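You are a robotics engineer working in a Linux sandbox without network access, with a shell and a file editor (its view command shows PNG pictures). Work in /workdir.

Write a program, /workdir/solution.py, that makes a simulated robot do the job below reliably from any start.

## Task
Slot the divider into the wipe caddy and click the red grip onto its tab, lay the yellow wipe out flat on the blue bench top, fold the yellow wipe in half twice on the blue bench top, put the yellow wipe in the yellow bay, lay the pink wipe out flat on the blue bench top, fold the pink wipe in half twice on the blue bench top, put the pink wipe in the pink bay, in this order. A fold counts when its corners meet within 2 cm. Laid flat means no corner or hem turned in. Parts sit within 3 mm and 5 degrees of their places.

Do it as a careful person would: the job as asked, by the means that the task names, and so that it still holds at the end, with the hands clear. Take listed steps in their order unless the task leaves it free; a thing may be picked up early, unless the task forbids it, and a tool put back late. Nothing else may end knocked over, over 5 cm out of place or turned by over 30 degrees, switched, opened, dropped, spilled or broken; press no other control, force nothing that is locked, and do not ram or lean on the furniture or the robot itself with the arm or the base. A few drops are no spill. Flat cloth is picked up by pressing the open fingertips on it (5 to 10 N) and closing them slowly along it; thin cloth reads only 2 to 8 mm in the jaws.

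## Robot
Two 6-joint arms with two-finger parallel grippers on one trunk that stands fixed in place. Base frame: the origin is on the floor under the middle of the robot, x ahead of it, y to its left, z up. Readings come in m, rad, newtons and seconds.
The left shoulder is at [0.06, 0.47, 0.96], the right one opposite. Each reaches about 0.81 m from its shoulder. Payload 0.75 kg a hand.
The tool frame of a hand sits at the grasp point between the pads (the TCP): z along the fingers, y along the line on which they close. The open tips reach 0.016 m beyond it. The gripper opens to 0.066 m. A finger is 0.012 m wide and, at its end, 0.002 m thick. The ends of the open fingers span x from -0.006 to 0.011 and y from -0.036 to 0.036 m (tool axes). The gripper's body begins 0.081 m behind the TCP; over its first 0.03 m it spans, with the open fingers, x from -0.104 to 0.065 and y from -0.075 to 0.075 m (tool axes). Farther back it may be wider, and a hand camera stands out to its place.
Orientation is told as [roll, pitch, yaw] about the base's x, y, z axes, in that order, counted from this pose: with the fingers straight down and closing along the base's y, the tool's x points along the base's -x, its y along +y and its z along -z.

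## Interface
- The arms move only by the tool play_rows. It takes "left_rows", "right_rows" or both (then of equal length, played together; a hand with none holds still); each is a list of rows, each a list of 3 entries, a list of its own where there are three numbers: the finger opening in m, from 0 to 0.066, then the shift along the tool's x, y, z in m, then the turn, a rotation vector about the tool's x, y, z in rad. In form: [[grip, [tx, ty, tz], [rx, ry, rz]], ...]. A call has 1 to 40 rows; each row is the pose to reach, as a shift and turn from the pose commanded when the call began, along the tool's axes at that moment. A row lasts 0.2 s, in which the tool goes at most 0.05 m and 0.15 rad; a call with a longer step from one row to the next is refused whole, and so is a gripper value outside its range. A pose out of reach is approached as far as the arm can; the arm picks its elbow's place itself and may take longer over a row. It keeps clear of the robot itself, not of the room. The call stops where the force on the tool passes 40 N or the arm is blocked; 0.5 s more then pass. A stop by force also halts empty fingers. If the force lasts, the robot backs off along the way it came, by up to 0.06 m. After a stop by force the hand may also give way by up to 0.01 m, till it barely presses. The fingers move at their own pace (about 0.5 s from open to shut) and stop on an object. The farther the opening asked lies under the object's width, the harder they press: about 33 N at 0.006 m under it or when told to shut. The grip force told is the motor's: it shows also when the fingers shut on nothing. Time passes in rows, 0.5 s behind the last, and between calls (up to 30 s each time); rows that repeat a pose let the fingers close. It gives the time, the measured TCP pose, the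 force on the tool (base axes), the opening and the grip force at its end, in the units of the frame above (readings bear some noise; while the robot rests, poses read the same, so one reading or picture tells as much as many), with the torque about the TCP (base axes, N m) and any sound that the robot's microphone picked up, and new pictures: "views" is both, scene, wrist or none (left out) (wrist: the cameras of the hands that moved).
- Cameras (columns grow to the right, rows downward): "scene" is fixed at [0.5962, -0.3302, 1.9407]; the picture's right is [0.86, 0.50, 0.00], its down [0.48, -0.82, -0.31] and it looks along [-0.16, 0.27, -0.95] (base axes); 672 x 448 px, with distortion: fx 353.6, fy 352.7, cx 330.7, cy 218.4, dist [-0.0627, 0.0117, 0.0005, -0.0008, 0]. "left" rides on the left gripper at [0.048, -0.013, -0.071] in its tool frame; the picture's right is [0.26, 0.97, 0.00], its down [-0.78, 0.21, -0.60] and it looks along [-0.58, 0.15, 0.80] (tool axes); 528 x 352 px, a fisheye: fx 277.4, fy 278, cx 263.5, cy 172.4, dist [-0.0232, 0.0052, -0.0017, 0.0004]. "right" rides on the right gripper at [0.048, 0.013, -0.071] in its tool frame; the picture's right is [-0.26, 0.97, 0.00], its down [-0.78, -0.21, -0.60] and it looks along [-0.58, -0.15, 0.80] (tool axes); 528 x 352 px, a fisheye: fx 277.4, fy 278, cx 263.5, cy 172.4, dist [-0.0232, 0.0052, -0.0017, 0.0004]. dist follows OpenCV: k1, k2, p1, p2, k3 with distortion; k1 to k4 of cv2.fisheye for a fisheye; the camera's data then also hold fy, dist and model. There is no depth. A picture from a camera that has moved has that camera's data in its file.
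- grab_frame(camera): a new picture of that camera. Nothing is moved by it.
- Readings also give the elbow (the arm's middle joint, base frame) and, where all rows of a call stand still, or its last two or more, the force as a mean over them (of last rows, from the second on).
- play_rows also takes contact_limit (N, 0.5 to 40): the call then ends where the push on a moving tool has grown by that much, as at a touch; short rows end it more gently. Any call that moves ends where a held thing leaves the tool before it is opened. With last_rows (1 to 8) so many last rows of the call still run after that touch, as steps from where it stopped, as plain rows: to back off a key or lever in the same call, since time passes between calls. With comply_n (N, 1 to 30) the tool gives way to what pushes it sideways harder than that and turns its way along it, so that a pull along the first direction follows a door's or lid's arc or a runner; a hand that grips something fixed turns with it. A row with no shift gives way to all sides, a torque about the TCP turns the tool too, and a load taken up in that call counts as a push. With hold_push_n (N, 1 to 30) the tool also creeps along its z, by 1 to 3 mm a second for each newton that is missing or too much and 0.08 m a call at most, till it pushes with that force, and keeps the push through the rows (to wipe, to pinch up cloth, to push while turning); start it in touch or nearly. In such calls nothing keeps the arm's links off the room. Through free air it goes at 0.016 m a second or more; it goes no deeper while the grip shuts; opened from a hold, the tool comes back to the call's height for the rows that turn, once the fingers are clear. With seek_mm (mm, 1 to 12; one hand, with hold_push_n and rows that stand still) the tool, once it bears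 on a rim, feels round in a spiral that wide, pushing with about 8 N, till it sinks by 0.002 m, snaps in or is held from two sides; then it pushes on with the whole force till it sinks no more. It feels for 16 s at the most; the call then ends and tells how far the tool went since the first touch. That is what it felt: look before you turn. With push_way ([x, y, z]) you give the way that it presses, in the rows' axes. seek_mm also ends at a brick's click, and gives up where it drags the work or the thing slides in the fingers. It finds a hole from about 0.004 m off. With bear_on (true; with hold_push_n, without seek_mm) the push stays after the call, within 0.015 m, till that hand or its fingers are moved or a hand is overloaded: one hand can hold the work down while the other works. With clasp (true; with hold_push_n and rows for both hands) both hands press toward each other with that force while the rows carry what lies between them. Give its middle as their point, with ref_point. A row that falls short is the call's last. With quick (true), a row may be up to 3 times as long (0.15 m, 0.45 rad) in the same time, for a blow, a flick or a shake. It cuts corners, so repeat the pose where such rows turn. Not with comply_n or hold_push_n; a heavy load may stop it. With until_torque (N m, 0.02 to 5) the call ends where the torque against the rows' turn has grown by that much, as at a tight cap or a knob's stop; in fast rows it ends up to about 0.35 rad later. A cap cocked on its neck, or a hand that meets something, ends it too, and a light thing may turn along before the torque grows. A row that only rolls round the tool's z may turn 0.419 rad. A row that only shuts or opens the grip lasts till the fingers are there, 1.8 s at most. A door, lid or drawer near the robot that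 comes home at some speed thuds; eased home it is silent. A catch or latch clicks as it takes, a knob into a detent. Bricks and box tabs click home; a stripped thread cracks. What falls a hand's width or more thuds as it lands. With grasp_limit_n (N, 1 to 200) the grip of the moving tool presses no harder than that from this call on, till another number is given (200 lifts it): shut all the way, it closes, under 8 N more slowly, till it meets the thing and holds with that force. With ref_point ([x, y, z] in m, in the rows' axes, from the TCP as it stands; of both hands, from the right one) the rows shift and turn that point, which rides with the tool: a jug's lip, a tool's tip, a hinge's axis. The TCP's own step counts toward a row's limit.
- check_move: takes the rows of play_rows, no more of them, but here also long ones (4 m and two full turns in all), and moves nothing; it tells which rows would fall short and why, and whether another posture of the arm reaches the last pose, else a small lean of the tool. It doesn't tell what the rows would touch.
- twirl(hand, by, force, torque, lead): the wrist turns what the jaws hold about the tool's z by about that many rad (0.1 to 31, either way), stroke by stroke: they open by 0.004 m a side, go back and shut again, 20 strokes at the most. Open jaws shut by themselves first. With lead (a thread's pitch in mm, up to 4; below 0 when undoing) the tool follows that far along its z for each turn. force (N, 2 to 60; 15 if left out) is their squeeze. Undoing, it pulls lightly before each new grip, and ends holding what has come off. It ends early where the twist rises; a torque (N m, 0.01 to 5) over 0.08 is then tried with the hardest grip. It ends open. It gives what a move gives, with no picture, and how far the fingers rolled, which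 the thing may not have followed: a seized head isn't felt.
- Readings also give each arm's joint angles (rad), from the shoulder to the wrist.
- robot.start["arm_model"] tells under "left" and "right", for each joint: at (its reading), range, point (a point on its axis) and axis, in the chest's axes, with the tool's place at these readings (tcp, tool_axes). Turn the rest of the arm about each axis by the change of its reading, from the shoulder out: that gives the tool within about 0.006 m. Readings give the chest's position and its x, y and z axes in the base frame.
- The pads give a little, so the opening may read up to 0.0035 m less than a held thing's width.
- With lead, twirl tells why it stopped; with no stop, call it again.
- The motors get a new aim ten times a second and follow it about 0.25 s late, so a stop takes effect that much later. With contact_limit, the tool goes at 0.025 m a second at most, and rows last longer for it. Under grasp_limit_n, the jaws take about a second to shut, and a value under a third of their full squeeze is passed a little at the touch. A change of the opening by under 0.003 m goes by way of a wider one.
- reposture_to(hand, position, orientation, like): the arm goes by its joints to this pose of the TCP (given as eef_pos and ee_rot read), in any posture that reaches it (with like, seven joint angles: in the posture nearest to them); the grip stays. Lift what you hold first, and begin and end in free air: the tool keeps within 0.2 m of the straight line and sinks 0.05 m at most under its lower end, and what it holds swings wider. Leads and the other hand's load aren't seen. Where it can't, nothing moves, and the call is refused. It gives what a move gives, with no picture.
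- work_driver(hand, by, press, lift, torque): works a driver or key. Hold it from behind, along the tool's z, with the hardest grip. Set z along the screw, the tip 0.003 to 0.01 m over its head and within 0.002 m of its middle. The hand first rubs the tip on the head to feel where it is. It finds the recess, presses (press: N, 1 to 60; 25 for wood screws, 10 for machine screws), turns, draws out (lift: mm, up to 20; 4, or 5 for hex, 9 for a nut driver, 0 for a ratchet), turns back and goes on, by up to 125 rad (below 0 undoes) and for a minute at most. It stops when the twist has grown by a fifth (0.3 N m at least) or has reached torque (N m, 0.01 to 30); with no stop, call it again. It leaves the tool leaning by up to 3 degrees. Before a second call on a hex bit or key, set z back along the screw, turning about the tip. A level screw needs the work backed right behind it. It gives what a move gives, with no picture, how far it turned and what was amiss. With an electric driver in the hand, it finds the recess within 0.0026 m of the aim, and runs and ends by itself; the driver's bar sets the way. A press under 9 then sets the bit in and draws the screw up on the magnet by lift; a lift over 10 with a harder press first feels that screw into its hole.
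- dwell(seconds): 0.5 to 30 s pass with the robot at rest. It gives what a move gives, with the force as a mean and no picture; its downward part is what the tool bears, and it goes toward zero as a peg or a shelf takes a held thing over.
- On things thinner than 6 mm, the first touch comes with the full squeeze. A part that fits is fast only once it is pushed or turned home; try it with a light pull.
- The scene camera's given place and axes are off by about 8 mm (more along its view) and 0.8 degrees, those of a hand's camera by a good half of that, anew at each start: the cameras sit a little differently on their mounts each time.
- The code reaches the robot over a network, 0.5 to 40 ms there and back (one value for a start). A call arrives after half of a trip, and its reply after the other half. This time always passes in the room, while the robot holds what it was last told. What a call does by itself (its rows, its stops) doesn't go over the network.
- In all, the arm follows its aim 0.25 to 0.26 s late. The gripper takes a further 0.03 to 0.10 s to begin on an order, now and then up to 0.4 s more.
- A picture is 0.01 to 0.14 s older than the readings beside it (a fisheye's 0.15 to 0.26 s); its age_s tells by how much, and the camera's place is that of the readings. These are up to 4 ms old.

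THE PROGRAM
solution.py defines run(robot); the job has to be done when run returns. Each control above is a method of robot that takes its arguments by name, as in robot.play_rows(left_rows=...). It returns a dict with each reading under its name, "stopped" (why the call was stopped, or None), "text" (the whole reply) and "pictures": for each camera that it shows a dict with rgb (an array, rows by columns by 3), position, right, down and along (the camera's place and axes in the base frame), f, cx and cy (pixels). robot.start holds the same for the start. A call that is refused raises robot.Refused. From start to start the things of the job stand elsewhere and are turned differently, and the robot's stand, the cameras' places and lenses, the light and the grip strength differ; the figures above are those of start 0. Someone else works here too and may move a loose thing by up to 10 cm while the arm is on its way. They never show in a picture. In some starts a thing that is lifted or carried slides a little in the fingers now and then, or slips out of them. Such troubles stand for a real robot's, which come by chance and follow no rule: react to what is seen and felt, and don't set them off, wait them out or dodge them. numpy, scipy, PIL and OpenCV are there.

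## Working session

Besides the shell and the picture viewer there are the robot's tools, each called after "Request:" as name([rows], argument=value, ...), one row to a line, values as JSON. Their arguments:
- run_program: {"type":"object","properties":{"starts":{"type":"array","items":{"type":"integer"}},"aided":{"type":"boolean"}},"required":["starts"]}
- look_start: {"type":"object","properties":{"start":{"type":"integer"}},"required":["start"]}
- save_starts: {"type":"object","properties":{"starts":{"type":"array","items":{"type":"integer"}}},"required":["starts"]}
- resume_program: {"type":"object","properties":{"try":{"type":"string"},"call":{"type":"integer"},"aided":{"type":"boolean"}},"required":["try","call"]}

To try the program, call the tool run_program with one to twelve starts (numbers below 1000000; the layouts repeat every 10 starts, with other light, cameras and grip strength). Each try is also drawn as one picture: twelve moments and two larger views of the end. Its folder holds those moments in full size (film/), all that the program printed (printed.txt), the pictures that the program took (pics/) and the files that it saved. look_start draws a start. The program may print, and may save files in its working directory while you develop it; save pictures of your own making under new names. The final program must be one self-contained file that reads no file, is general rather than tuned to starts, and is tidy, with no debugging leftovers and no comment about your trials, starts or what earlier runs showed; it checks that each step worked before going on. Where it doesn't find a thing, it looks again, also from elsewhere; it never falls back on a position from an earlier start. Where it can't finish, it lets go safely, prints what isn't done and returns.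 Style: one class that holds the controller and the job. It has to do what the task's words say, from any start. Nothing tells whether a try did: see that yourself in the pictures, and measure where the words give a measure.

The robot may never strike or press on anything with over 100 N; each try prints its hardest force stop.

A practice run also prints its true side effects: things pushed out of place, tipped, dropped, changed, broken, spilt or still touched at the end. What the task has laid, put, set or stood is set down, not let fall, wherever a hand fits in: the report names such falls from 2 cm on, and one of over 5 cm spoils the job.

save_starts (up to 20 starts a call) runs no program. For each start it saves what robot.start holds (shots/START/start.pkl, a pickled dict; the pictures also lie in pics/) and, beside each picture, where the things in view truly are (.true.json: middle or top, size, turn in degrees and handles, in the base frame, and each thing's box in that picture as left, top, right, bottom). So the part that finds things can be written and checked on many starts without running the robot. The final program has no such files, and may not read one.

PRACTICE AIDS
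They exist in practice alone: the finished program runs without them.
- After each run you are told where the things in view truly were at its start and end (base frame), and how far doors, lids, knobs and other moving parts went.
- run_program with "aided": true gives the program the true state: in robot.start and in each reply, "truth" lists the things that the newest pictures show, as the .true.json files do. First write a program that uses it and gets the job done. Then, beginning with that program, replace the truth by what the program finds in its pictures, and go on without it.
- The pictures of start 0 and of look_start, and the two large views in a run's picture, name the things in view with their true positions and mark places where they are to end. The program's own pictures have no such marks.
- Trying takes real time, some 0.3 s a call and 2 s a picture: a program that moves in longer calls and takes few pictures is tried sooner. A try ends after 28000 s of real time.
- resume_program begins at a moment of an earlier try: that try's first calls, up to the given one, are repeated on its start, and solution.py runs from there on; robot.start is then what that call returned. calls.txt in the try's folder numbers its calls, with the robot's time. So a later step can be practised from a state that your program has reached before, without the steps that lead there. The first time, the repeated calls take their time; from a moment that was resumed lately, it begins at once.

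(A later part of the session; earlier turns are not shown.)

```bash
cd /workdir; cat dev/cloth.py dev/fold.py
```

```text
    # ------------------------------------------------------------ holding a wipe

    def wipe_mask(self, view, z=BENCH_Z + WIPE_THICKNESS):
        """Where the wipe covers the level map, or None."""
        label = placed(self.caddy, rectangle([LABEL_X[self.colour], 0, 0], *np.add(LABEL_SIZE, 0.03)))
        mask = to_map(view, getattr(view, self.colour), z) & ~map_polygon(label)
        found = blobs(shrunk(grown(mask & map_polygon(outline_of(self.bench, np.add(BENCH_SIZE, 0.1))), 1), 1), 800)
        return ndimage.binary_fill_holes(found[0]) if found else None

    def wipe_shape(self):
        """The four-sided figure that the wipe makes on the bench, seen with both arms away; or None."""
        self.park()
        mask = self.wipe_mask(self.look("scene"))
        quad = None if mask is None else quad_of(mask)
        report(self, quad)  # dev
        return quad

    def holds(self, *hands):
        return all(self.grip[hand] == 0 and self.opening(hand) > 0.001 for hand in hands)

    def sight_corner(self, hand, corner, ahead, aside):
        """Where a hand's camera sees the corner that is expected at a point.

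        The wipe ends there toward the two directions ahead and aside."""
        def border(start, along, across, offsets):
            steps = np.arange(-0.04, 0.04, 0.0005)
            pixels = project(view, start + offsets[:, None, None] * across + steps[:, None] * along)
            cloth, bare = (sample(mask, pixels) > 0.5 for mask in (getattr(view, self.colour), view.blue))
            ends = cloth[:, :-7] & ~cloth[:, 1:-6] & bare[:, 7:]
            found = [steps[np.flatnonzero(line)[-1]] for line in ends if line.any()]
            return np.median(found) if len(found) > 2 else None

        view, corner = self.look(hand), at(corner, BENCH_Z + WIPE_THICKNESS)
        beyond = border(corner, ahead, aside, np.arange(-0.045, -0.014, 0.003))
        if beyond is None:
            raise RuntimeError("the wipe's corner is not where it was")
        beside = border(corner + beyond * ahead, aside, ahead, np.arange(-0.026, -0.007, 0.002))
        seen = corner + beyond * ahead + (beside or 0.0) * aside
        log('corner', hand, round(1000 * beyond), beside and round(1000 * beside), 'truth', nearest(self, seen))  # dev
        return seen

    def pinch_pose(self, hand, point, out, yaw, style, lean=0.0):
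        """The pose with one fingertip on the wipe, inset from a point of its border, and one on the bench; or None."""
        inset, gap, step = style
        middle = at(point, BENCH_Z + step / 2 - 0.0006) + (gap - inset) / 2 * way(out)
        pose = self.stance(hand, middle, yaw, True, lean, turn(step / (inset + gap) * way(out + np.pi / 2)))
        return pose and (pose[0] - pose[1] @ PAD_MIDDLE * [1, 1, 0], pose[1])

    def hover(self, poses, height=0.045):
        """Brings the open hands over their poses, ready to look."""
        if any(pose is None for pose in poses.values()):
            raise RuntimeError("the wipe is out of reach")
        self.swing({hand: (position + height * UP, axes) for hand, (position, axes) in poses.items()},
                   grips=dict.fromkeys(poses, OPEN), floor=GRIP_TOP + 0.04)
        for hand in poses:
            self.anchor(hand)

    def pinch(self, poses, width, outs=None, push=PINCH_PUSH):
        """Presses the open fingertips on the wipe, closes them slowly and lifts a little.

        With outs, only the finger that stands toward that heading moves."""
        if any(pose is None for pose in poses.values()):
            raise RuntimeError("the wipe is out of reach")
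        self.glide({hand: [(position + 0.03 * UP, axes), (position, axes)] for hand, (position, axes) in poses.items()},
                   grips=dict.fromkeys(poses, width), pushes=dict.fromkeys(poses, 2.0), speed=0.06, hold=1)
        high = {hand: self.pose(hand)[0][2] - poses[hand][0][2] for hand in poses}
        log('down', {h: ((1000 * (self.pose(h)[0] - poses[h][0])).round(1).tolist(), np.arccos(-poses[h][1][2, 2]).round(2)) for h in poses})  # dev
        if max(high.values()) > 0.016:
            raise RuntimeError("the fingers have met something")
        pushes = {hand: push - high[hand] / np.sum(self.levers(hand, self.goal[hand]) ** 2 / STIFFNESS) for hand in poses}
        self.play({hand: [self.goal[hand]] for hand in poses}, pushes=pushes, hold=1)
        steps = np.linspace(0, 1, round(width / 0.006) + 1)[1:]
        slides = {hand: width / 2 * way(outs[hand]) if outs else 0.0 for hand in poses}
        while len(steps):
            stopped = self.play({hand: [self.joints(hand, position - t * slides[hand], axes) for t in steps]
                                 for hand, (position, axes) in poses.items()},
                                grips=dict.fromkeys(poses, width * (1 - steps)), pushes=pushes, hold=1)
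            steps = steps[1:][width * (1 - steps[1:]) < max(map(self.opening, poses))] if stopped else []
        self.glide({hand: [(position - 1.2 * slides[hand] + 0.015 * UP, axes)] for hand, (position, axes) in poses.items()},
                   speed=0.06, hold=1)
        log('pinched', [self.opening(h) for h in poses])  # dev
        self.check_hold(*poses)

    def check_hold(self, *hands):
        if not self.holds(*hands):
            raise RuntimeError("the wipe is not in the fingers")

    def leaning(self, hand, tip, axes):
        """The pose with the fingertips at a point, leaning from these axes no more than the arm's reach needs."""
        for lean in np.arange(0, 1.0, 0.02):
            leant = turn(lean * way(self.bearing(hand, tip) - np.pi / 2)) @ axes
            if self.reaches(hand, tip - TIP * leant[:, 2], leant, 0.01):
                return tip - TIP * leant[:, 2], leant
        raise RuntimeError("the %s hand cannot reach" % hand)

    def lead(self, routes, axes, speed=0.1, **options):
        """Takes the wipe through equally long lists of points for the fingertips, each tool with its axes."""
        if self.glide({hand: [self.leaning(hand, tip, axes[hand]) for tip in route] for hand, route in routes.items()},
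                      speed=speed, **options):
            raise RuntimeError("the move was stopped")
        self.check_hold(*routes)

    def let_go(self, outs, width=0.04, stroke=0.024):
        """Opens the fingers away from what they hold and lifts them so that it tips over toward these headings."""
        tips, axes = {hand: self.tip(hand) for hand in outs}, {hand: self.target(hand)[1] for hand in outs}
        steps = np.linspace(0, 1, 4)[1:]
        self.play({hand: [self.joints(hand, *self.leaning(hand, tips[hand] + t * width / 2 * way(outs[hand]), axes[hand]))
                          for t in steps] for hand in outs}, grips=dict.fromkeys(outs, 0.003 + width * steps), hold=1)
        self.glide({hand: [self.leaning(hand, tips[hand] + (width / 2 + ahead) * way(outs[hand]) + up * UP, axes[hand])
                           for ahead, up in ((0.004, 0.008), (stroke, 0.012), (stroke, 0.09))] for hand in outs}, speed=0.06)

    def slip_off(self, hands):
        """Opens leaning fingers and draws them back from what they hold, so that it sinks flat."""
        self.set_grip(dict.fromkeys(hands, 0.022), rows=2, hold=1)
        poses = {hand: self.target(hand) for hand in hands}
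        self.glide({hand: [(position - back * unit(axes[:, 2] * [1, 1, 0]) + up * UP, axes) for back, up in P['off']]
                    for hand, (position, axes) in poses.items()}, speed=0.07)

    def put_down(self):
        """Lowers the wipe onto the free part of the bench, if a hand still has it, and takes both hands away."""
        for hand in sorted(HANDS, key=self.holds):
            self.release(hand)

    def release(self, hand):
        tip = self.tip(hand)
        if self.holds(hand) and not self.holds(OTHER[hand]) and tip[2] > BENCH_Z + 0.03:
            middle = self.site + [0.1, 0.04 * SIDE[hand], 0]
            with suppress(RuntimeError):
                self.carry({hand: [np.r_[at(point, z), self.bearing(hand, middle)] for point, z in (
                    (tip, max(tip[2], BENCH_Z + 0.36)), (middle, BENCH_Z + 0.36), (middle, BENCH_Z + 0.03))]})
        self.set_grip({hand: max(0.03, self.grip[hand])}, rows=2)
        self.move(hand, *self.leaning(hand, at(self.tip(hand), max(self.tip(hand)[2] + 0.03, GRIP_TOP + 0.04)), self.target(hand)[1]))
        self.park([hand])

    # ------------------------------------------------------------ folding and stowing a wipe

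    def fold_over(self, quad):
        """Lays the near edge of the flat wipe on the far one, a hand beside each corner. Gives the strip's outline."""
        near = {"right": 0, "left": 3}
        across = unit(quad.corners[3] - quad.corners[0])
        back = heading(across) + np.pi / 2

        def pinch_at(hand, corner):
            return self.pinch_pose(hand, corner - SIDE[hand] * P['aside'] * across, back, back - SIDE[hand] * np.pi / 2, HEM, 0.1)

        self.hover({hand: pinch_at(hand, quad.corners[near[hand]]) for hand in HANDS})
        poses = {hand: pinch_at(hand, self.sight_corner(hand, quad.corners[near[hand]], way(back), SIDE[hand] * across))
                 for hand in HANDS}
        self.pinch(poses, HEM[0] + HEM[1], dict.fromkeys(HANDS, back))
        axes = {hand: poses[hand][1] for hand in HANDS}
        tops = {hand: at(self.tip(hand), BENCH_Z + 0.13) + (min(map(self.tip, HANDS), key=lambda tip: tip[0])[0] - NEAREST) * way(back) for hand in HANDS}
        self.lead({hand: [tops[hand]] for hand in HANDS}, axes, hold=2)
        goals = {hand: tops[hand] - 0.205 * way(back) + SIDE[hand] * P['aside'] * across for hand in HANDS}
        for marks in P['arc']:
            goals = {hand: self.sight_corner(hand, goals[hand], -way(back), SIDE[hand] * across) for hand in HANDS}
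            along = unit(goals["left"] - goals["right"])
            ahead = np.cross(along, UP)
            self.lead({hand: [at(goals[hand], BENCH_Z + z) - SIDE[hand] * (P['aside'] - 0.0015) * along - short * ahead for short, z in marks]
                       for hand in HANDS}, {hand: rot_z(heading(along) - heading(across)) @ axes[hand] for hand in HANDS}, speed=0.08, hold=2)
        log('laid', [rel(self, h, truth(self, h))  for h in HANDS], [(1000 * (self.pose(h)[0] - self.target(h)[0])).round() for h in HANDS])  # dev
        self.let_go(dict.fromkeys(HANDS, heading(ahead)))
        for hand in HANDS: self.anchor(hand); self.look(hand)  # dev
        strip = self.wipe_shape()
        if strip is None or np.abs(strip.sides - [WIPE / 2, WIPE] * 2).max() > 0.02:
            raise RuntimeError("the first fold is not true")
        return strip

    def fold_across(self, strip):
        """Lifts the strip by its middle and lays it down doubled, the fold toward the caddy. Gives the pack's outline.

        Its ends are drawn over the rim of the empty white tray, so that they trail and cannot turn under."""
        middle = at(strip.corners.mean(0), BENCH_Z + 0.0015)
        yaw = heading(strip.corners[2:].mean(0) - strip.corners[:2].mean(0)) - np.pi / 2
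        hand, tray = "left", self.trays["white"]
        pose = self.stance(hand, middle, yaw, True)
        self.hover({hand: pose})
        self.pinch({hand: pose}, 0.064, push=P['ridge'])
        square = wrap(tray[2], np.pi / 2)
        ahead = way(square - np.pi / 2)
        rim = at(tray, BENCH_Z) + np.max((outline_of(tray, TRAY_SIZE) - at(tray, BENCH_Z)) @ ahead) * ahead
        axes = {hand: rot_z(square - yaw) @ pose[1]}
        self.lead({hand: [middle + 0.2 * UP, rim - 0.07 * ahead + 0.2 * UP]}, axes, hold=3)
        log('hang', rel(self, hand, truth(self, 'scene')))  # dev
        if P['side']: side_look(self, rim + 0.08 * ahead + 0.05 * UP, 0.28, 0.9)  # dev
        self.lead({hand: [rim + past * ahead + z * UP for past, z in COMB]}, axes)
        log('combed', rel(self, hand, truth(self, 'scene')))  # dev
        if P['side']: self.look('right'); self.park(['right'])  # dev
        end = np.array([self.site[0] + 0.075, self.wall + 0.10, BENCH_Z])
        self.lead({hand: [end + [0, 0.05, 0.03], end + [0, 0, 0.008]]}, {hand: rot_z(-yaw) @ pose[1]}, hold=1)
        self.let_go({hand: -np.pi / 2})
        self.anchor(hand); self.look(hand)  # dev
        pack = self.wipe_shape()
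        if pack is None or np.abs(pack.sides - WIPE / 2).max() > 0.04:
            raise RuntimeError("the second fold is not true")
        return pack

    def stow(self, pack):
        """Pinches the pack by its fold, draws it over the caddy's rim and lays it in its bay."""
        out = heading(pack.corners[1] - pack.corners[0]) - np.pi / 2
        route = [placed(self.caddy, [BAY_X[self.colour], y, BENCH_Z + z]) for y, z in (
            (0.15, 0.05), (0.115, 0.07), (0.05, 0.07), (0.0, 0.06), (-0.04, 0.04), (-0.06, 0.015))]
        lean = np.arccos(-self.leaning("right", route[-1], attitude(self.caddy[2]))[1][2, 2])
        pose = self.pinch_pose("right", pack.corners[:2].mean(0), out, out + np.pi / 2, SPINE, lean)
        self.hover({"right": pose})
        self.pinch({"right": pose}, SPINE[0] + SPINE[1], {"right": out})
        axes = {"right": rot_z(self.caddy[2] - out - np.pi / 2) @ pose[1]}
        self.lead({"right": route[:3]}, axes, speed=0.08, hold=2)
        self.look('right'); log('hang', pairs(truth(self)))  # dev
        self.lead({"right": route[3:]}, axes, speed=0.08, hold=1)
        self.let_go({"right": self.caddy[2] - np.pi / 2}, 0.02, 0.004)
        self.anchor('right'); self.look('right')  # dev
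        self.wipe_shape()
```

```bash
cd /workdir; cat dev/expt.py dev/dbg.py; cat cmd.txt
```

```text
def towel(self, strip, from_spine, width=0.064, look=True, lean=0.0, reach=None):
    yaw = heading(strip.corners[2:].mean(0) - strip.corners[:2].mean(0)) - np.pi / 2
    middle = at(strip.corners[[0, 3]].mean(0), BENCH_Z + 0.0015) + from_spine * way(yaw)
    hand, tray = "left", self.trays["white"]
    pose = self.stance(hand, middle, yaw, True)
    self.hover({hand: pose})
    self.pinch({hand: pose}, width)
    log('gathered', rel(self, hand, truth(self, 'left')))
    square = wrap(tray[2], np.pi / 2)
    ahead = way(square - np.pi / 2)
    rim = at(tray, BENCH_Z) + np.max((outline_of(tray, TRAY_SIZE) - at(tray, BENCH_Z)) @ ahead) * ahead
    axes = {hand: turn(lean * way(square - np.pi / 2)) @ rot_z(square - yaw) @ pose[1]}
    self.lead({hand: [middle + 0.24 * UP]}, axes, hold=3)
    if look:
        ax = attitude(0.75, 1.1)
        self.swing({'right': (middle + 0.14 * UP + ax @ [0.06, 0.0, -0.22], ax)}, hold=2)
        self.look('right'); self.park(['right'])
    C = truth(self, 'scene'); log('hang', self.opening(hand), rel(self, hand, C), pairs(C))
    drop = self.tip(hand)[2] - C[:, 2].max()
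    start = rim - 0.08 * ahead
    side = (C.mean(0) - self.tip(hand))[0] - 0.06
    marks = ((-0.08, drop + 0.035), (-0.04, drop + 0.012), (0.02, drop), (0.06, drop - 0.01), (0.11, drop - 0.045), (0.16, 0.05), (0.21, 0.035))
    self.lead({hand: [start + 0.24 * UP] + [rim + past * ahead + z * UP for past, z in marks]}, axes)
    end = np.array([self.site[0] + 0.075, self.wall + 0.10, BENCH_Z])
    self.lead({hand: [end + [0, 0.04, 0.03], end + [0, 0, 0.012]]}, {hand: rot_z(-yaw) @ pose[1]}, hold=1)
    self.let_go({hand: -np.pi / 2})
    self.anchor(hand); self.look(hand)
    return self.wipe_shape()


def study(self, hand, point, out, yaw, style, push=7.0, slide=1.0, shots=(2, 4, 6), lift=0.04, lean=0.0):
    pose = self.pinch_pose(hand, point, out, yaw, style, lean)
    position, axes = pose; width = style[0] + style[1]
    self.hover({hand: pose}, 0.03)
    self.glide({hand: [(position + 0.02 * UP, axes), pose]}, grips={hand: width}, pushes={hand: 2.0}, speed=0.06, hold=1)
    high = self.pose(hand)[0][2] - position[2]
    pushes = {hand: push - high / np.sum(self.levers(hand, self.goal[hand]) ** 2 / STIFFNESS)}
    self.play({hand: [self.goal[hand]]}, pushes=pushes, hold=2)
    def tell(name):
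        C = truth(self, hand); p, R = self.pose(hand); tip = p + TIP * R[:, 2]
        k = np.argsort(np.linalg.norm(C - tip, axis=1))[:2]; k.sort()
        log(name, 'open %.1f' % (1000 * self.opening(hand)), 'tip', (1000 * (tip - at(point, BENCH_Z)) @ rot_z(out)).round(1), 'corners (out, along, z)', (1000 * (C[k] - at(tip, BENCH_Z)) @ rot_z(out)).round().astype(int).tolist())
    tell('down')
    last = 0
    for k in shots:
        steps = np.arange(last + 1, k + 1) / 6; last = k
        self.play({hand: [self.joints(hand, position - t * slide * width / 2 * way(out), axes) for t in steps]}, grips={hand: width * (1 - steps)}, pushes=pushes, hold=2)
        tell('shut %d' % k)
    self.move(hand, position - (slide * width / 2 + 0.3 * lift) * way(out) + lift * UP, speed=0.06, hold=2)
    tell('up')


def nip(self, hand, point, out, style, push=7.0, slide=1.0, lean=0.0, roll=0.0, rows=6, lift=0.04, yaw=None):
    if yaw is None:
        yaw = min((out + np.pi / 2, out - np.pi / 2), key=lambda y: abs(wrap(y - self.bearing(hand, point))))
    pose = self.pinch_pose(hand, point, out, yaw, style, lean)
    position, axes = pose; width = style[0] + style[1]
    self.hover({hand: pose}, 0.03)
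    self.glide({hand: [(position + 0.02 * UP, axes), pose]}, grips={hand: width}, pushes={hand: 2.0}, speed=0.06, hold=1)
    high = self.pose(hand)[0][2] - position[2]
    pushes = {hand: push - high / np.sum(self.levers(hand, self.goal[hand]) ** 2 / STIFFNESS)}
    self.play({hand: [self.goal[hand]]}, pushes=pushes, hold=2)
    def tell(name):
        C = truth(self, hand); p, R = self.pose(hand); tip = p + TIP * R[:, 2]
        k = np.argsort(np.linalg.norm(C - tip, axis=1))[:2]; k = k[np.argsort(FLAT_Z[k])]
        log(name, 'open %.1f' % (1000 * self.opening(hand)), 'tip', (1000 * (tip - at(point, BENCH_Z)) @ rot_z(out)).round(0), 'low,top', (1000 * (C[k] - tip) @ rot_z(out)).round().astype(int).tolist())
    steps = np.arange(1, rows + 1) / rows
    path = []
    for t in steps:
        R = turn(roll * np.interp(t, [0, 0.3, 0.6, 1], [0, 0, 1, 1]) * way(out - np.pi / 2))
        inner = position + TIP * axes[:, 2] - width / 2 * way(out) + (1 - slide) * t * width / 2 * way(out)
        middle = inner + R @ way(out) * width * (1 - t) / 2
        path.append(self.joints(hand, middle - TIP * (R @ axes)[:, 2], R @ axes))
    self.play({hand: path}, grips={hand: width * (1 - steps)}, pushes=pushes, hold=2)
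    self.move(hand, self.target(hand)[0] - 0.3 * lift * way(out) + lift * UP, speed=0.06, hold=2)
    tell('%s %s push %g slide %g roll %g rows %d out %.1f:' % (hand, style, push, slide, roll, rows, out))


def ends(job, left, right):
    global FLAT_Z
    C = truth(job, 'scene'); FLAT_Z = C[:, 2]
    for hand, kw in (('left', left), ('right', right)):
        pair = C[np.sign(C[:, 1] - C[:, 1].mean()) == SIDE[hand]]
        kw = dict(kw); aside = kw.pop('aside', 0.03); skew = kw.pop('skew', 0.0)
        corner = np.array([pair[:, 0].mean() + 0.002, SIDE[hand] * ((SIDE[hand] * pair[:, 1]).max() + 0.002), BENCH_Z])
        nip(job, hand, corner - [aside, 0, 0], SIDE[hand] * (np.pi / 2 - skew), **kw)
        job.set_grip({hand: 0.03}); job.shift(hand, 0.05 * UP)


def side_look(job, point, dist=0.24, yaw=0.75):
    ax = attitude(yaw, 1.1)
    job.swing({'right': (point + ax @ [0.06, 0.0, -dist], ax)}, hold=2)


def corner_fold(job, path, style=(0.03, 0.008, 0.004), turn_by=-np.pi / 2, speed=0.1):
    global FLAT_Z
    C = truth(job, 'scene'); FLAT_Z = C[:, 2]
    left = C[:, 1] > C[:, 1].mean()
    corner = np.array([C[left, 0].mean() + 0.002, C[left, 1].max() + 0.002, BENCH_Z])
    nip(job, 'left', corner, np.pi / 4, style, lift=0.02)
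    ax = job.target('left')[1]; start = at(job.tip('left'), BENCH_Z)
    side_look(job, np.array([0.40, 0.06, BENCH_Z + 0.07]), 0.2, 1.0)
    for k, (dx, dy, z, share) in enumerate(path):
        job.lead({'left': [start + [dx, dy, z]]}, {'left': rot_z(-turn_by * share) @ ax}, speed=speed, hold=1)
        job.look('right')
    C = truth(job); goal = C[~left].mean(0)
    out = way(-np.pi / 4)
    job.lead({'left': [at(goal, BENCH_Z + 0.04) - 0.014 * out - [0, -0.03, 0], at(goal, BENCH_Z + 0.02) - 0.014 * out]}, {'left': rot_z(-turn_by) @ ax}, speed=speed, hold=1)
    job.look('right')
    job.let_go({'left': -np.pi / 4}, 0.03, 0.012); job.look('right')
    job.anchor('left'); job.look('left'); job.wipe_shape()


def turn_strip(self, strip, push=4.0):
    centre = at(strip.corners.mean(0), BENCH_Z + 0.002)
    length = heading(strip.corners[2:].mean(0) - strip.corners[:2].mean(0))
    goal = np.array([self.site[0] + 0.01 + WIPE / 2, max(self.wall + 0.16, 0.0), centre[2]])
    routes = {hand: [] for hand in HANDS}
    for t in np.linspace(0, 1, 9):
        angle = (1 - t) * length
        middle = centre + t * (goal - centre) + [0, max(self.wall + 0.175 - centre[1], 0) * np.sin(np.pi * t), 0]
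        for hand in HANDS:
            routes[hand].append(self.stance(hand, middle + SIDE[hand] * 0.1 * way(angle), angle - SIDE[hand] * np.pi / 2, least=0.2))
    log('room', [self.clearance({h: routes[h][k] for h in HANDS}).round(3) for k in range(9)])
    self.swing({hand: (routes[hand][0][0] + 0.045 * UP, routes[hand][0][1]) for hand in HANDS}, grips=dict.fromkeys(HANDS, 0.0), floor=GRIP_TOP + 0.04)
    self.glide({hand: routes[hand][:1] for hand in HANDS}, speed=0.06, pushes=dict.fromkeys(HANDS, 2.0), hold=1)
    log('down', {h: (1000 * (self.pose(h)[0] - routes[h][0][0])).round(1) for h in HANDS})
    self.play({hand: [self.goal[hand]] for hand in HANDS}, pushes=dict.fromkeys(HANDS, push))
    self.glide({hand: routes[hand][1:] for hand in HANDS}, speed=0.08, pushes=dict.fromkeys(HANDS, push), hold=1)
    log('slid', {h: (1000 * (self.pose(h)[0] - routes[h][-1][0])).round(1) for h in HANDS})
    for h in HANDS: self.look(h)
    self.glide({hand: [(self.target(hand)[0] + 0.08 * UP, self.target(hand)[1])] for hand in HANDS})
    return self.wipe_shape()


def fold2(self, quad, lean=(0.4, 0.25), style=(0.03, 0.008, 0.004), skew=0.7, spin=1.3, aside=0.02, short=0.02, zend=0.02, opening=(0.03, 0.015)):
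    near, far = {"right": 0, "left": 3}, {"right": 1, "left": 2}
    across = unit(quad.corners[3] - quad.corners[0])
    ahead = np.cross(across, UP)
    outs = {"left": heading(-ahead), "right": heading(-ahead) + skew}
    def pinch_at(hand, corner):
        if hand == "left":
            return self.pinch_pose(hand, corner - aside * across, outs[hand], outs[hand] - np.pi / 2, (0.025, 0.013, 0.004), lean[0])
        return self.pinch_pose(hand, corner, outs[hand], outs[hand] + np.pi / 2, style, lean[1])
    poses = {hand: pinch_at(hand, quad.corners[near[hand]]) for hand in HANDS}
    log('room', self.clearance(poses))
    self.hover(poses)
    poses = {hand: pinch_at(hand, self.sight_corner(hand, quad.corners[near[hand]], -ahead, SIDE[hand] * across)) for hand in HANDS}
    self.pinch(poses, style[0] + style[1], outs)
    for h in HANDS: self.look(h)
    log('held', rel(self, 'right', truth(self)))
    def axes(share):
        return {"left": poses["left"][1], "right": rot_z(-spin * share) @ poses["right"][1]}
    tips = {hand: self.tip(hand) for hand in HANDS}
    tops = {hand: at(tips[hand], BENCH_Z + 0.13) - (tips[hand][0] - NEAREST) * ahead for hand in HANDS}
    self.lead({hand: [tops[hand]] for hand in HANDS}, axes(0.5), hold=2)
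    log('room', self.clearance({h: self.target(h) for h in HANDS}))
    goals = {hand: tops[hand] + 0.205 * ahead + SIDE[hand] * 0.02 * across for hand in HANDS}
    inset = {"left": aside, "right": 0.707 * short}
    for share, marks in ((0.9, ((0.135, 0.10), (0.085, 0.068))), (1.0, ((0.044, 0.04), (short * 0.707, zend)))):
        goals = {hand: self.sight_corner(hand, goals[hand], ahead, SIDE[hand] * across) for hand in HANDS}
        self.lead({hand: [at(goals[hand], BENCH_Z + z) - SIDE[hand] * inset[hand] * across - d * ahead for d, z in marks] for hand in HANDS}, axes(share), speed=0.08, hold=2)
        log('room', self.clearance({h: self.target(h) for h in HANDS}))
    for h in HANDS: self.look(h)
    log('laid', rel(self, 'right', truth(self)), [(1000 * (self.pose(h)[0] - self.target(h)[0])).round() for h in HANDS])
    self.let_go({"left": heading(ahead), "right": outs["right"] - spin + np.pi}, *opening)
    for hand in HANDS: self.anchor(hand); self.look(hand)
    return self.wipe_shape()


def ridge(self, strip, push=7.0, width=0.064, from_spine=0.0725, rows=6, lift=0.2, hand='left', look=True):
    yaw = heading(strip.corners[2:].mean(0) - strip.corners[:2].mean(0)) - np.pi / 2
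    middle = at(strip.corners[[0, 3]].mean(0), BENCH_Z + 0.0015) + from_spine * way(yaw)
    pose = position, axes = self.stance(hand, middle, yaw, True)
    self.hover({hand: pose}, 0.03)
    self.glide({hand: [(position + 0.02 * UP, axes), pose]}, grips={hand: width}, pushes={hand: 2.0}, speed=0.06, hold=1)
    high = self.pose(hand)[0][2] - position[2]
    pushes = {hand: push - high / np.sum(self.levers(hand, self.goal[hand]) ** 2 / STIFFNESS)}
    self.play({hand: [self.goal[hand]]}, pushes=pushes, hold=2)
    steps = np.arange(1, rows + 1) / rows
    for part in np.split(steps, 2):
        self.play({hand: [self.goal[hand]] * len(part)}, grips={hand: width * (1 - part)}, pushes=pushes, hold=1)
        log('push', push, 'open', self.opening(hand), rel(self, hand, truth(self, hand)))
    self.lead({hand: [middle + lift * UP]}, {hand: axes}, hold=3)
    if look:
        side_look(self, middle + 0.12 * UP, 0.2, 0.9); self.look('right')
    C = truth(self, 'scene'); log('hang', self.opening(hand), rel(self, hand, C), pairs(C))


def watch(self, quad, style, push=7.0, aside=0.03, skew=0.0, slide=1.0, rows=8, lean=0.2, rise=0.0):
    hand = 'right'
    across = unit(quad.corners[3] - quad.corners[0]); ahead = np.cross(across, UP)
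    C = truth(self); near = C[np.argsort(C[:, 0])[:2]]; order = np.argsort(C[:, 0])[:2][np.argsort(near[:, 2])]
    point = at(near.mean(0), BENCH_Z) - 0.002 * ahead + (aside - 0.002) * across
    out = heading(-ahead) + skew
    pose = position, axes = self.pinch_pose(hand, point, out, out + np.pi / 2, style, lean); width = style[0] + style[1]
    ax = attitude(out + np.pi / 2, 0.75)
    eye = point - 0.012 * way(out) - 0.065 * way(out + np.pi / 2) + 0.03 * UP
    self.hover({hand: pose, 'left': (eye - TIP * ax[:, 2], ax)}, 0.03); self.move('left', eye - TIP * ax[:, 2], hold=1)
    log('room', self.clearance({hand: pose, 'left': self.target('left')}))
    self.glide({hand: [(position + 0.02 * UP, axes), pose]}, grips={hand: width}, pushes={hand: 2.0}, speed=0.06, hold=1)
    high = self.pose(hand)[0][2] - position[2]
    pushes = {hand: push - high / np.sum(self.levers(hand, self.goal[hand]) ** 2 / STIFFNESS)}
    self.play({hand: [self.goal[hand]]}, pushes=pushes, hold=2)
    def tell():
        C = truth(self, 'left'); p, R = self.pose(hand); tip = p + TIP * R[:, 2]
        log('open %.1f' % (1000 * self.opening(hand)), 'tip', (1000 * (tip - point) @ rot_z(out)).round(1), 'low,top', (1000 * (C[order] - at(tip, BENCH_Z)) @ rot_z(out)).round().astype(int).tolist())
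    tell()
    for t in np.arange(1, rows + 1) / rows:
        self.play({hand: [self.joints(hand, position - t * slide * width / 2 * way(out), axes)]}, grips={hand: width * (1 - t)}, pushes=pushes, hold=1)
        tell()
    self.move(hand, position - (slide * width / 2 + 0.005) * way(out) + 0.025 * UP, speed=0.06, hold=2)
    tell()


def squeeze(self, hand, corner, out, depth, lean=0.0, push=5.0, width=0.046, yaw=None, shots=2):
    """corner: outline corner"""
    yaw = out + np.pi if yaw is None else yaw
    tip = at(corner, BENCH_Z) - depth * way(out)
    axes = attitude(yaw, lean, out + np.pi)
    low = min(([x, 0, TIP] for x in (-0.0021, 0.0075)), key=lambda p: (axes @ p)[2]) if abs(lean) > 0.15 else [FINGER_MIDDLE, 0, TIP]
    pose = position, axes = tip - axes @ low, axes
    log('reach', self.reaches(hand, *pose), 'room', self.clearance({hand: pose}))
    self.hover({hand: pose}, 0.03)
    self.glide({hand: [(position + 0.02 * UP, axes), pose]}, grips={hand: width}, pushes={hand: 2.0}, speed=0.06, hold=1)
    high = self.pose(hand)[0][2] - position[2]
    pushes = {hand: push - high / np.sum(self.levers(hand, self.goal[hand]) ** 2 / STIFFNESS)}
    self.play({hand: [self.goal[hand]]}, pushes=pushes, hold=1)
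    C = truth(self); order = np.flatnonzero(np.linalg.norm(C - tip, axis=1) < 0.06); order = order[np.argsort(C[order, 2])]
    def tell():
        C = truth(self, hand); p, R = self.pose(hand); t = p + R @ low
        log('open %.1f' % (1000 * self.opening(hand)), 'tip', (1000 * (t - tip) @ rot_z(out)).round(1), 'low..top', (1000 * (C[order] - t) @ rot_z(out)).round().astype(int).tolist())
    tell()
    for part in np.split(np.arange(1, 9) / 8, shots):
        self.play({hand: [self.goal[hand]] * len(part)}, grips={hand: width * (1 - part)}, pushes=pushes, hold=1)
        tell()
    self.move(hand, position - 0.015 * way(out) + 0.05 * UP, speed=0.06, hold=2)
    tell()
    return tell


def corner_pose(self, hand, corner, out, lean=0.0):
    for lean in np.arange(lean, 0.85, 0.02):
        axes = attitude(out + np.pi, lean)
        position = at(corner, BENCH_Z) - P['depth'] * way(out) - axes @ [FINGER_MIDDLE + min(lean, 0.25) * 0.01, 0, TIP]
        if self.reaches(hand, position, axes):
            return position, axes


def fold3(self, quad, lean=0.45, end=(0.35, 0.2), short=0.012, zend=0.012, opening=0.025, marks=None):
    near = {"right": 0, "left": 3}
    across = unit(quad.corners[3] - quad.corners[0])
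    ahead = np.cross(across, UP)
    outs = {hand: heading(-ahead + SIDE[hand] * across) for hand in HANDS}
    poses = {hand: corner_pose(self, hand, quad.corners[near[hand]], outs[hand], lean) for hand in HANDS}
    log('room', self.clearance(poses))
    self.hover(poses, 0.035)
    poses = {hand: corner_pose(self, hand, self.sight_corner(hand, quad.corners[near[hand]], -ahead, SIDE[hand] * across), outs[hand], lean) for hand in HANDS}
    self.pinch(poses, 0.046, push=5.0)
    for h in HANDS: self.look(h)
    log('held', [rel(self, h, truth(self)) for h in HANDS])
    def axes(share):
        side, fore = np.interp(share, [0, 1], [0.707 * lean, end[0]]), np.interp(share, [0, 1], [-0.707 * lean, end[1]])
        return {hand: turn(np.cross(UP, SIDE[hand] * side * across + fore * ahead)) @ attitude(heading(ahead) + SIDE[hand] * (2 * share - 1) * np.pi / 4) for hand in HANDS}
    tips = {hand: self.tip(hand) for hand in HANDS}
    tops = {hand: at(tips[hand], BENCH_Z + 0.125) - (tips[hand][0] - NEAREST) * ahead for hand in HANDS}
    self.lead({hand: [tops[hand]] for hand in HANDS}, axes(0.3), hold=2)
    log('room', self.clearance({h: self.target(h) for h in HANDS}))
    goals = {hand: tops[hand] + 0.205 * ahead + SIDE[hand] * 0.01 * across for hand in HANDS}
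    for share, marks in marks or ((0.8, ((0.135, 0.095), (0.085, 0.063))), (1.0, ((0.044, 0.035), (short * 0.707, zend)))):
        goals = {hand: self.sight_corner(hand, goals[hand], ahead, SIDE[hand] * across) for hand in HANDS}
        self.lead({hand: [at(goals[hand], BENCH_Z + z) - SIDE[hand] * 0.707 * short * across - d * ahead for d, z in marks] for hand in HANDS}, axes(share), speed=0.08, hold=2)
        log('room', self.clearance({h: self.target(h) for h in HANDS}))
    for h in HANDS: self.look(h)
    log('laid', [rel(self, h, truth(self)) for h in HANDS], [(1000 * (self.pose(h)[0] - self.target(h)[0])).round() for h in HANDS])
    self.set_grip(dict.fromkeys(HANDS, opening), rows=3, hold=1)
    self.glide({h: [(self.target(h)[0] + 0.06 * UP, self.target(h)[1])] for h in HANDS}, speed=0.08)
    for hand in HANDS: self.anchor(hand); self.look(hand)
    return self.wipe_shape()


def truth(job, camera=None):
    if camera: job.look(camera)
    return np.array(SPY.truth[job.colour + ' wipe']['own_corners'])


def rel(job, h, C):
    return (1000 * (C - job.tip(h))).round(0).astype(int).tolist()


def nearest(job, p):
    C = truth(job); k = np.argmin(np.linalg.norm((C - p)[:, :2], axis=1))
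    return int(k), (1000 * (C[k] - at(p, BENCH_Z))).round(0).astype(int).tolist()


def pairs(C):
    d = C[:, None] - C
    return 'xy %.0f 3d %.0f' % (1000 * np.linalg.norm(d[..., :2], axis=2).max(), 1000 * np.linalg.norm(d, axis=2).max())


def report(job, q):
    C = truth(job); t = SPY.truth[job.colour + ' wipe']; mm = lambda v: (1000 * np.array(v)).round(0).astype(int).tolist()
    log('STATE', job.colour, mm(C - [0, 0, BENCH_Z]), 'open', t['lies_open'], 'top', mm(t['top_z'] - BENCH_Z), 'sides', mm(np.linalg.norm(C - np.roll(C, 1, 0), axis=1)), pairs(C))
    log('QUAD', None if q is None else (mm(q.corners[:, :2]), 'sides', mm(q.sides), 'gaps', mm(q.gaps), 'bends', mm(q.bends)))
    if SPY.t > SPY.start['time'] + 0.5: checkpoint(job, 'shape')


def part_truth(boxes):
    return SPY.truth['red grip' if boxes is GRIP else 'divider']


def part_error(pose, boxes):
    t = part_truth(boxes)
    return (1000 * (at(pose, 0) - at(t['centre'], 0)) @ rot_z(pose[2]))[:2].round(1), np.degrees(wrap(pose[2] - np.radians(t['yaw']), np.pi)).round(1)


def show(job, boxes, name):
    job.look('right'); t = part_truth(boxes)
    p, R = job.pose('right')
    log(name, t['centre'], t['yaw'], t['tilt'], t['foot_top_z'], 'tool err', (1000 * (p - job.target('right')[0])).round(1), job.opening('right'))


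P = dict(depth=0.014, ridge=14.0, side=False, aside=0.03, arc=(((0.135, 0.10), (0.085, 0.068)), ((0.044, 0.04), (0.012, 0.02))), off=((0.02, 0.008), (0.025, 0.07)))


def begin(job):
    if job.caddy is None:
        for h in HANDS: job.anchor(h)
        log('steady', job.calibrate()); checkpoint(job, 'calibrated')


def run(robot):
    job = start_job(robot, WipeJob)
    for k in ('homes', 'inward'): job.__dict__.setdefault(k, {})
    start = int(os.getcwd().split('start')[-1].split('_')[0])
    try:
        exec(open('/workdir/cmd.txt').read(), {**globals(), 'job': job, 'start': start})
    except Exception:
        import traceback; log(traceback.format_exc())
fold3(job, job.wipe_shape())
```

```bash
cd /workdir; cat dev/spread.py dev/shape.py dev/harness.py
```

```text
    # ------------------------------------------------------------ spreading a wipe

    def grab(self):
        """Pinches the wipe where it is widest, well away from all rims. Gives the hand that has it."""
        mask = self.wipe_mask(self.survey(), BENCH_Z + 0.02)
        if mask is None:
            raise RuntimeError("the %s wipe was not found" % self.colour)
        points = map_points(np.argwhere(mask), BENCH_Z + 0.003)
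        room = cv2.distanceTransform(np.uint8(mask), cv2.DIST_L2, 5)[mask] * CELL
        rims = [outline(outline_of(pose, size), 0.01)[0] for pose, size, _ in self.boxes()[1:]]
        rims.append(placed(self.caddy, np.outer(np.linspace(-0.1, 0.1, 21), [0, 1, 0])))
        clear = KDTree(np.vstack(rims)[:, :2]).query(points[:, :2])[0]
        point = points[np.argmax(np.minimum(room, 0.04) + 2 * np.minimum(clear, 0.045) + 0.1 * room)]
        for hand in HANDS:
            pose = self.stance(hand, point, self.bearing(hand, point), True)
            if pose is not None and (hand == "right" or point[1] > self.wall):
                self.hover({hand: pose}, 0.08)
                self.pinch({hand: pose}, 0.05)
                self.inward[hand] = None
                return hand
        raise RuntimeError("the %s wipe is out of reach" % self.colour)

    def catch_pose(self, hand, corner, out):
        """The best pose to pinch a corner that points toward out, or None."""
        options = []
        for skew in (0.0, -0.25, 0.25, -0.5, 0.5):
            for yaw in (out + skew + np.pi / 2, out + skew - np.pi / 2):
                pose = self.pinch_pose(hand, corner, out + skew, yaw, HEM)
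                if pose is not None:
                    other = {OTHER[hand]: self.target(OTHER[hand])}
                    room = min(self.clearance({hand: (pose[0] + lift * UP, pose[1]), **other}) for lift in (0, 0.05))
                    cost = abs(wrap(yaw - self.bearing(hand, corner))) + 6 * abs(skew) + 80 * max(0.04 - room, 0)
                    options += [(cost, pose, out + skew)] * int(room > 0.005)
        if not options:
            raise RuntimeError("the wipe's corner is out of reach")
        return min(options, key=lambda option: option[0])[1:]

    def catch(self, corners):
        """Pinches a corner with each of the hands; each is given by its point and the heading in which it points."""
        self.hover({hand: self.catch_pose(hand, *corner)[0] for hand, corner in corners.items()})
        poses, outs = {}, {}
        for hand, (corner, out) in corners.items():
            view = self.look(hand)
            points = map_points(np.argwhere(to_map(view, getattr(view, self.colour), BENCH_Z + WIPE_THICKNESS)))
            points = points[np.linalg.norm(points - at(corner, BENCH_Z), axis=1) < 0.026]
            ahead = (points - corner) @ way(out)
            if len(points) < 15 or ahead.max() > 0.022:
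                raise RuntimeError("the wipe's corner is not where it was")
            seen = points[ahead > ahead.max() - 0.003].mean(0) + 0.002 * way(out)
            log('catch', hand, 'scene->wrist', (1000 * (seen - corner)[:2]).round(0), 'out %.2f' % out, 'truth', nearest(self, seen))  # dev
            poses[hand], outs[hand] = self.catch_pose(hand, seen, out)
        self.pinch(poses, HEM[0] + HEM[1], outs)
        for hand in corners:
            self.inward[hand] = wrap(outs[hand] + np.pi - self.yaw(hand))

    def farthest_tip(self, held):
        """The point and heading of the tip of the wipe's outline that lies farthest from the held points."""
        def distance(tip):
            return min(np.linalg.norm((tip.point - point)[:2]) for point in held)

        mask = self.wipe_mask(self.look("scene"))
        tips = [] if mask is None else [tip for tip in tips_of(mask) if distance(tip) > 0.1]
        if not tips:
            raise RuntimeError("no corner of the wipe shows")
        tip = max(tips, key=lambda tip: distance(tip) - 0.03 * abs(tip.angle - np.pi / 2))
        return tip.point, tip.out

    def hang_length(self):
        """How far the wipe hangs below the left hand, as the right hand's camera sees it."""
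        top = self.tip("left")
        axes = attitude(self.bearing("right", top), 1.1)
        self.swing({"right": (top - 0.23 * UP + axes @ [0.05, 0, -0.24], axes)}, grips={"right": OPEN}, hold=2)
        view = self.look("right")
        self.park(["right"])
        found = blobs(getattr(view, self.colour), 1500)
        if not found:
            raise RuntimeError("the wipe does not hang from the hand")
        seen = rays(view, np.argwhere(found[0])[:, ::-1])
        ahead = unit((top - view.place) * [1, 1, 0])
        lowest = view.place[2] + np.percentile(seen[:, 2] / (seen @ ahead), 0.05) * ((top - view.place) @ ahead)
        return np.clip(top[2] - lowest, 0.15, 1.42 * WIPE)

    def trail_by_one(self):
        """Lifts the wipe with the left hand and draws it out across the bench, so that its lowest corner trails."""
        top = at(self.site + [0.05, 0.14, 0], BENCH_Z + 0.47)
        yaw = self.bearing("left", top)
        self.carry({"left": [np.r_[at(self.tip("left"), top[2] - 0.1), self.yaw("left")], np.r_[top, yaw]]})
        self.check_hold("left")
        length = self.hang_length()
        log('length', length, rel(self, 'left', truth(self)))  # dev
        drop = min(length - 0.07, 0.22)
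        route = [np.r_[self.site + [0.09, along - 0.11, length + rise], -np.pi / 2]
                 for along, rise in ((-0.02, 0.04), (0, 0.015), (0.12, -0.03), (0.09 + drop, -drop))]
        self.carry({"left": route[:1]}, lean=0.6, hold=3)
        self.carry({"left": route[1:]}, lean=0.6, speed=0.12)
        self.check_hold("left")

    def pair_marks(self, middle, span):
        """Fingertips and yaws with which the two hands hold an edge whose wipe trails away from the robot."""
        return {hand: np.r_[middle + [0, SIDE[hand] * span / 2, 0],
                            0.0 if self.inward[hand] is None else -SIDE[hand] * np.pi / 4 - self.inward[hand]] for hand in HANDS}

    def stretch(self):
        """Lifts the wipe with both hands, turns it across the bench and pulls until it is taut. Gives the span."""
        tips = {hand: self.tip(hand) for hand in HANDS}
        line, centre = (tips["left"] - tips["right"]) * [1, 1, 0], (tips["left"] + tips["right"]) / 2
        span, top = max(np.linalg.norm(line) - 0.02, 0.19), self.site + [0.13, 0, 0.32]
        ends = self.pair_marks(top, span)
        routes = {hand: [] for hand in HANDS}
        for t in np.linspace(0, 1, 7)[1:]:
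            across = way(heading(line) + t * wrap(np.pi / 2 - heading(line)))
            middle = at(centre + t * (top - centre), centre[2] + np.sqrt(t) * (top - centre)[2])
            for hand in HANDS:
                yaws = [wrap(yaw - self.bearing(hand, top)) for yaw in (self.yaw(hand), ends[hand][3])]
                routes[hand].append(np.r_[middle + SIDE[hand] * span / 2 * across,
                                          self.bearing(hand, top) + yaws[0] + t * (yaws[1] - yaws[0])])
        self.carry(routes, lean=0.2)
        while True:
            span += 0.015
            self.carry({hand: [mark] for hand, mark in self.pair_marks(top, span).items()}, lean=0.2)
            self.check_hold(*HANDS)
            left, right = (position + TIP * axes[:, 2] for position, axes in map(self.pose, HANDS))
            reached = np.linalg.norm(left - right)
            if reached < span - 0.009 or span > 1.42 * WIPE:
                log('span %.3f reached %.4f' % (span, reached), [self.opening(h) for h in HANDS], truth(self, 'scene').round(3).tolist())  # dev
                return reached

    def trail_by_both(self, span, longest, shortest, rest):
        """Lays out what hangs between the hands by drawing it toward the robot; they end at the height rest."""
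        start = shortest + 0.05 + 2 * (longest - shortest)
        run = [(start + 0.01, longest + 0.03), (start, longest), (shortest - 0.01, shortest - 0.025),
               (0.04, max(rest, 0.045)), (0.008, max(rest, 0.03)), (0.0, rest)]
        marks = [self.pair_marks(self.site + [0.018 + out, 0, height], span) for out, height in run]
        self.carry({hand: [marks[0][hand]] for hand in HANDS}, hold=4)
        self.carry({hand: [mark[hand] for mark in marks[1:]] for hand in HANDS}, speed=0.11, hold=1)
        self.check_hold(*HANDS)

    def find_edge(self):
        """From any heap, gets the two ends of one of the wipe's edges into the hands. Gives their span."""
        if self.grab() == "right":
            self.release("right")
            self.grab()
        self.trail_by_one()
        self.catch({"right": self.farthest_tip([self.tip("left")])})
        span = self.stretch()
        for _ in range(3):
            self.trail_by_both(span - 0.01, 0.26, 0.19, 0.06)
            held = [self.tip(hand) for hand in HANDS]
            self.set_grip({"left": 0.035}, rows=2)
            self.shift("left", 0.06 * UP)
            self.park(["left"])
            self.catch({"left": self.farthest_tip(held)})
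            span = self.stretch()
            if abs(span - (WIPE - 0.028)) < 0.02:
                return span
        raise RuntimeError("no edge of the wipe was found")

    def take_edge(self, quad):
        """Takes two sound corners of a wipe that lies nearly flat. Gives their span, or None if there are none."""
        if quad is None or quad.sides.min() < 0.8 * WIPE:
            return None
        for right, left in ((1, 2), (0, 3)):
            length = np.linalg.norm(quad.corners[right] - quad.corners[left])
            if quad.gaps[[right, left]].max() < 0.012 and abs(length - WIPE) < 0.015:
                self.catch({hand: (quad.corners[k], quad.outs[k]) for hand, k in (("right", right), ("left", left))})
                for hand in HANDS:
                    self.inward[hand] += np.pi * right
                return self.stretch()
        return None

    def lies_flat(self, quad):
        """Whether the wipe is a full square, with no corner or hem turned in, where both hands can fold it."""
        return quad is not None and np.abs(quad.sides - WIPE).max() < 0.012 and quad.gaps.max() < 0.0105 \
            and quad.bends.max() < 0.007 and np.abs(quad.corners[[0, 3], 0] - self.site[0] - 0.015).max() < 0.035 \
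            and abs(quad.corners[:, 1].mean() - self.site[1]) < 0.03

    def spread(self):
        """Lays the wipe out flat on the bench. Gives its outline."""
        quad, relaid = None, 0
        for _ in range(3):
            try:
                span = self.take_edge(quad) if relaid < 2 else None
                relaid = 0 if span is None else relaid + 1
                log('RELAY' if span else 'SCRATCH')  # dev
                self.trail_by_both((span or self.find_edge()) - 0.003, 0.29, 0.275, 0.005)
                self.let_go({hand: SIDE[hand] * 0.75 * np.pi for hand in HANDS}, 0.02, 0.018)
            except RuntimeError as trouble:
                log('TROUBLE', trouble)  # dev
                self.put_down()
                relaid += 1
            quad = self.wipe_shape()
            if self.lies_flat(quad):
                return quad
        raise RuntimeError("the %s wipe does not lie flat" % self.colour)


# ---------------------------------------------------------------- the shape of a wipe

def border_of(mask):
    """Evenly spaced points, counter-clockwise, round the largest part of a map mask."""
    cells = max(cv2.findContours(np.uint8(mask), cv2.RETR_EXTERNAL, cv2.CHAIN_APPROX_NONE)[0], key=len)[:, 0, ::-1]
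    points = ndimage.gaussian_filter1d(map_points(np.vstack([cells, cells[:1]])), 1.0, axis=0, mode="wrap")
    run = np.r_[0, np.cumsum(np.linalg.norm(np.diff(points, axis=0), axis=1))]
    points = between(points, np.interp(np.arange(0, run[-1], CELL), run, np.arange(len(run))))
    return points if np.cross(points, np.roll(points, -1, 0))[:, 2].sum() > 0 else points[::-1]


def tips_of(mask, arm=14):
    """The pointed places of an outline, counter-clockwise: each with its point, way out and angle."""
    border = border_of(mask)
    back, ahead = (np.roll(border, side * arm, 0) - np.roll(border, side * 3, 0) for side in (1, -1))
    angles = np.arctan2(np.cross(ahead, back)[:, 2], np.sum(ahead * back, 1)) % (2 * np.pi)
    chords = np.linalg.norm(np.roll(border, arm, 0) - np.roll(border, -arm, 0), axis=1) + (angles > np.pi)
    return [SimpleNamespace(point=border[k], index=k, angle=angles[k], out=heading(-unit(back[k]) - unit(ahead[k])))
            for k in np.flatnonzero((chords == ndimage.minimum_filter1d(chords, arm + 1, mode="wrap")) & (angles < 2.5))]


def quad_of(mask):
    """The four-sided figure that fits an outline best, or None.

    Its corners run counter-clockwise from the near right one. gaps tells how far the outline
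    stays from each corner, and bends how far it strays from the side that begins there."""
    border = border_of(mask)
    middle, length, width, yaw = box_of(border)
    corners = rectangle(middle, length, width, yaw)
    corners = np.roll(corners, -np.argmin(corners[:, 0] + corners[:, 1]), 0)
    for _ in range(3):
        sides = np.roll(corners, -1, 0) - corners
        lengths = np.linalg.norm(sides, axis=1)
        along = np.einsum("nkc,kc->nk", border[:, None] - corners, sides) / lengths
        off = np.abs(np.cross(border[:, None] - corners, sides)[..., 2]) / lengths
        owned = (np.argmin(off, 1)[:, None] == np.arange(4)) & (along > 0.028) & (along < lengths - 0.028)
        if owned.sum(0).min() < 15:
            return None
        lines = [cv2.fitLine(np.float32(border[own, :2]), cv2.DIST_L1, 0, 1e-4, 1e-3)[:, 0] for own in owned.T]
        lines = np.array([[dy, -dx, dx * y - dy * x] for dx, dy, x, y in lines], float)
        meets = np.cross(np.roll(lines, 1, 0), lines)
        if np.abs(meets[:, 2]).min() < 0.5:
            return None
        corners = np.c_[meets[:, :2] / meets[:, 2:], border[:4, 2]]
    return SimpleNamespace(corners=corners, sides=np.linalg.norm(np.roll(corners, -1, 0) - corners, axis=1),
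                           gaps=np.linalg.norm(border[:, None] - corners, axis=2).min(0), bends=np.where(owned, off, 0).max(0),
                           outs=[heading(unit(corners[k] - corners[k - 1]) + unit(corners[k] - corners[k - 3])) for k in range(4)])


# ================================================================ development harness
import os, pickle, time, json
np.set_printoptions(precision=4, suppress=True, linewidth=220)


class Spy:
    def __init__(self, robot):
        self._r, self.start, self.Refused, self.n, self.truth, self.t = robot, robot.start, robot.Refused, 0, {}, 0
        self.f = open('log.txt', 'w'); self.job = None; self.t0 = time.time()
        self.note(robot.start)

    def note(self, reply):
        for t in reply.get('truth') or []:
            self.truth[t['name']] = t
        self.t = reply.get('time', self.t)

    def __getattr__(self, name):
        def call(**kw):
            try:
                reply = getattr(self._r, name)(**kw)
            except self.Refused as e:
                log('REFUSED', name, e); raise
            self.n += 1
            self.note(reply)
            open('texts.txt', 'a').write('## %d %s\n%s\n' % (self.n, name, reply['text']))
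            if reply.get('stopped'):
                log('STOP', reply['stopped'])
            extra = [l for l in reply['text'].split('\n') if not l.startswith(('time', 'left_', 'right_', 'left joints', 'right joints', 'chest', 'taken', 'stopped', 'stops so'))]
            if extra: log('TEXT', extra)
            return reply
        return call


def log(*a):
    print('[%d %.0fs %.0fr]' % (SPY.n, SPY.t, time.time() - SPY.t0), *a, file=SPY.f, flush=True)


def mark_of(reply):
    return ','.join('%.4f' % v for v in [*reply['left_eef_pos'], *reply['right_eef_pos'], reply['time']])


def checkpoint(job, name):
    state = {k: v for k, v in job.__dict__.items() if k not in ('robot', 'reply') and not callable(v)}
    pickle.dump((SPY.n, state), open('ck_%d.pkl' % SPY.n, 'wb'))
    open('/workdir/cks.txt', 'a').write('%s/ck_%d.pkl %s\n' % (os.getcwd(), SPY.n, mark_of(job.reply)))
    log('CHECKPOINT', name)


def keep(name, thing):
    os.makedirs('dbg', exist_ok=True)
    pickle.dump(thing, open('dbg/%03d_%s.pkl' % (SPY.n, name), 'wb'))


def start_job(robot, cls):
    global SPY
    SPY = Spy(robot)
    if 'arm_model' in robot.start and robot.start['time'] < 0.01:
        job = cls(SPY)
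    else:
        job = cls.__new__(cls)
        words = open('/workdir/resume.txt').read().split()
        mine = np.array(mark_of(robot.start).split(','), float)
        known = [l.split() for l in open('/workdir/cks.txt')]
        known = [(np.abs((np.array(m.split(','), float) - mine) * ([1] * 6 + [0.01])).max(), p) for p, m in known]
        if known and min(known)[0] < 0.002: words = [min(known)[1]]
        log('resumed', words, min(known, default=None))
        n, state = pickle.load(open(words[0], 'rb'))
        job.__dict__.update(state); job.robot, job.reply = SPY, robot.start; SPY.n = n
        job.__dict__.setdefault('trays', {}); job.__dict__.setdefault('snapped', False)
        if len(words) > 1:
            SPY.n = int(words[1])
            for h in HANDS:
                job.goal[h], job.lag[h], job.push[h] = job.read_joints(h) + job.offset[h], SAG.copy(), 0.0
                job.grip[h] = job.opening(h) if job.opening(h) > 0.009 else 0.0
                job.anchor(h)
    look = job.look
    def logged_look(camera):
        view = look(camera)
        keep(camera, dict(lens=view.lens, place=view.place, axes=view.axes, truth=dict(SPY.truth), caddy=job.caddy, bench=job.bench,
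                          pose={h: job.pose(h) for h in HANDS}, opening={h: job.opening(h) for h in HANDS}))
        return view
    job.look = logged_look
    play = job.play
    def logged_play(paths, *a, **k):
        r = play(paths, *a, **k)
        with open('plays.pkl', 'ab') as f:
            for h in paths:
                pickle.dump((SPY.n, h, job.read_joints(h), job.goal[h] - job.offset[h] - job.lag[h], job.goal[h] - job.offset[h], job.reply[h + '_wrist_force'], job.reply[h + '_moment'], k.get('hold', 0), r), f)
        return r
    job.play = logged_play
    return job
```

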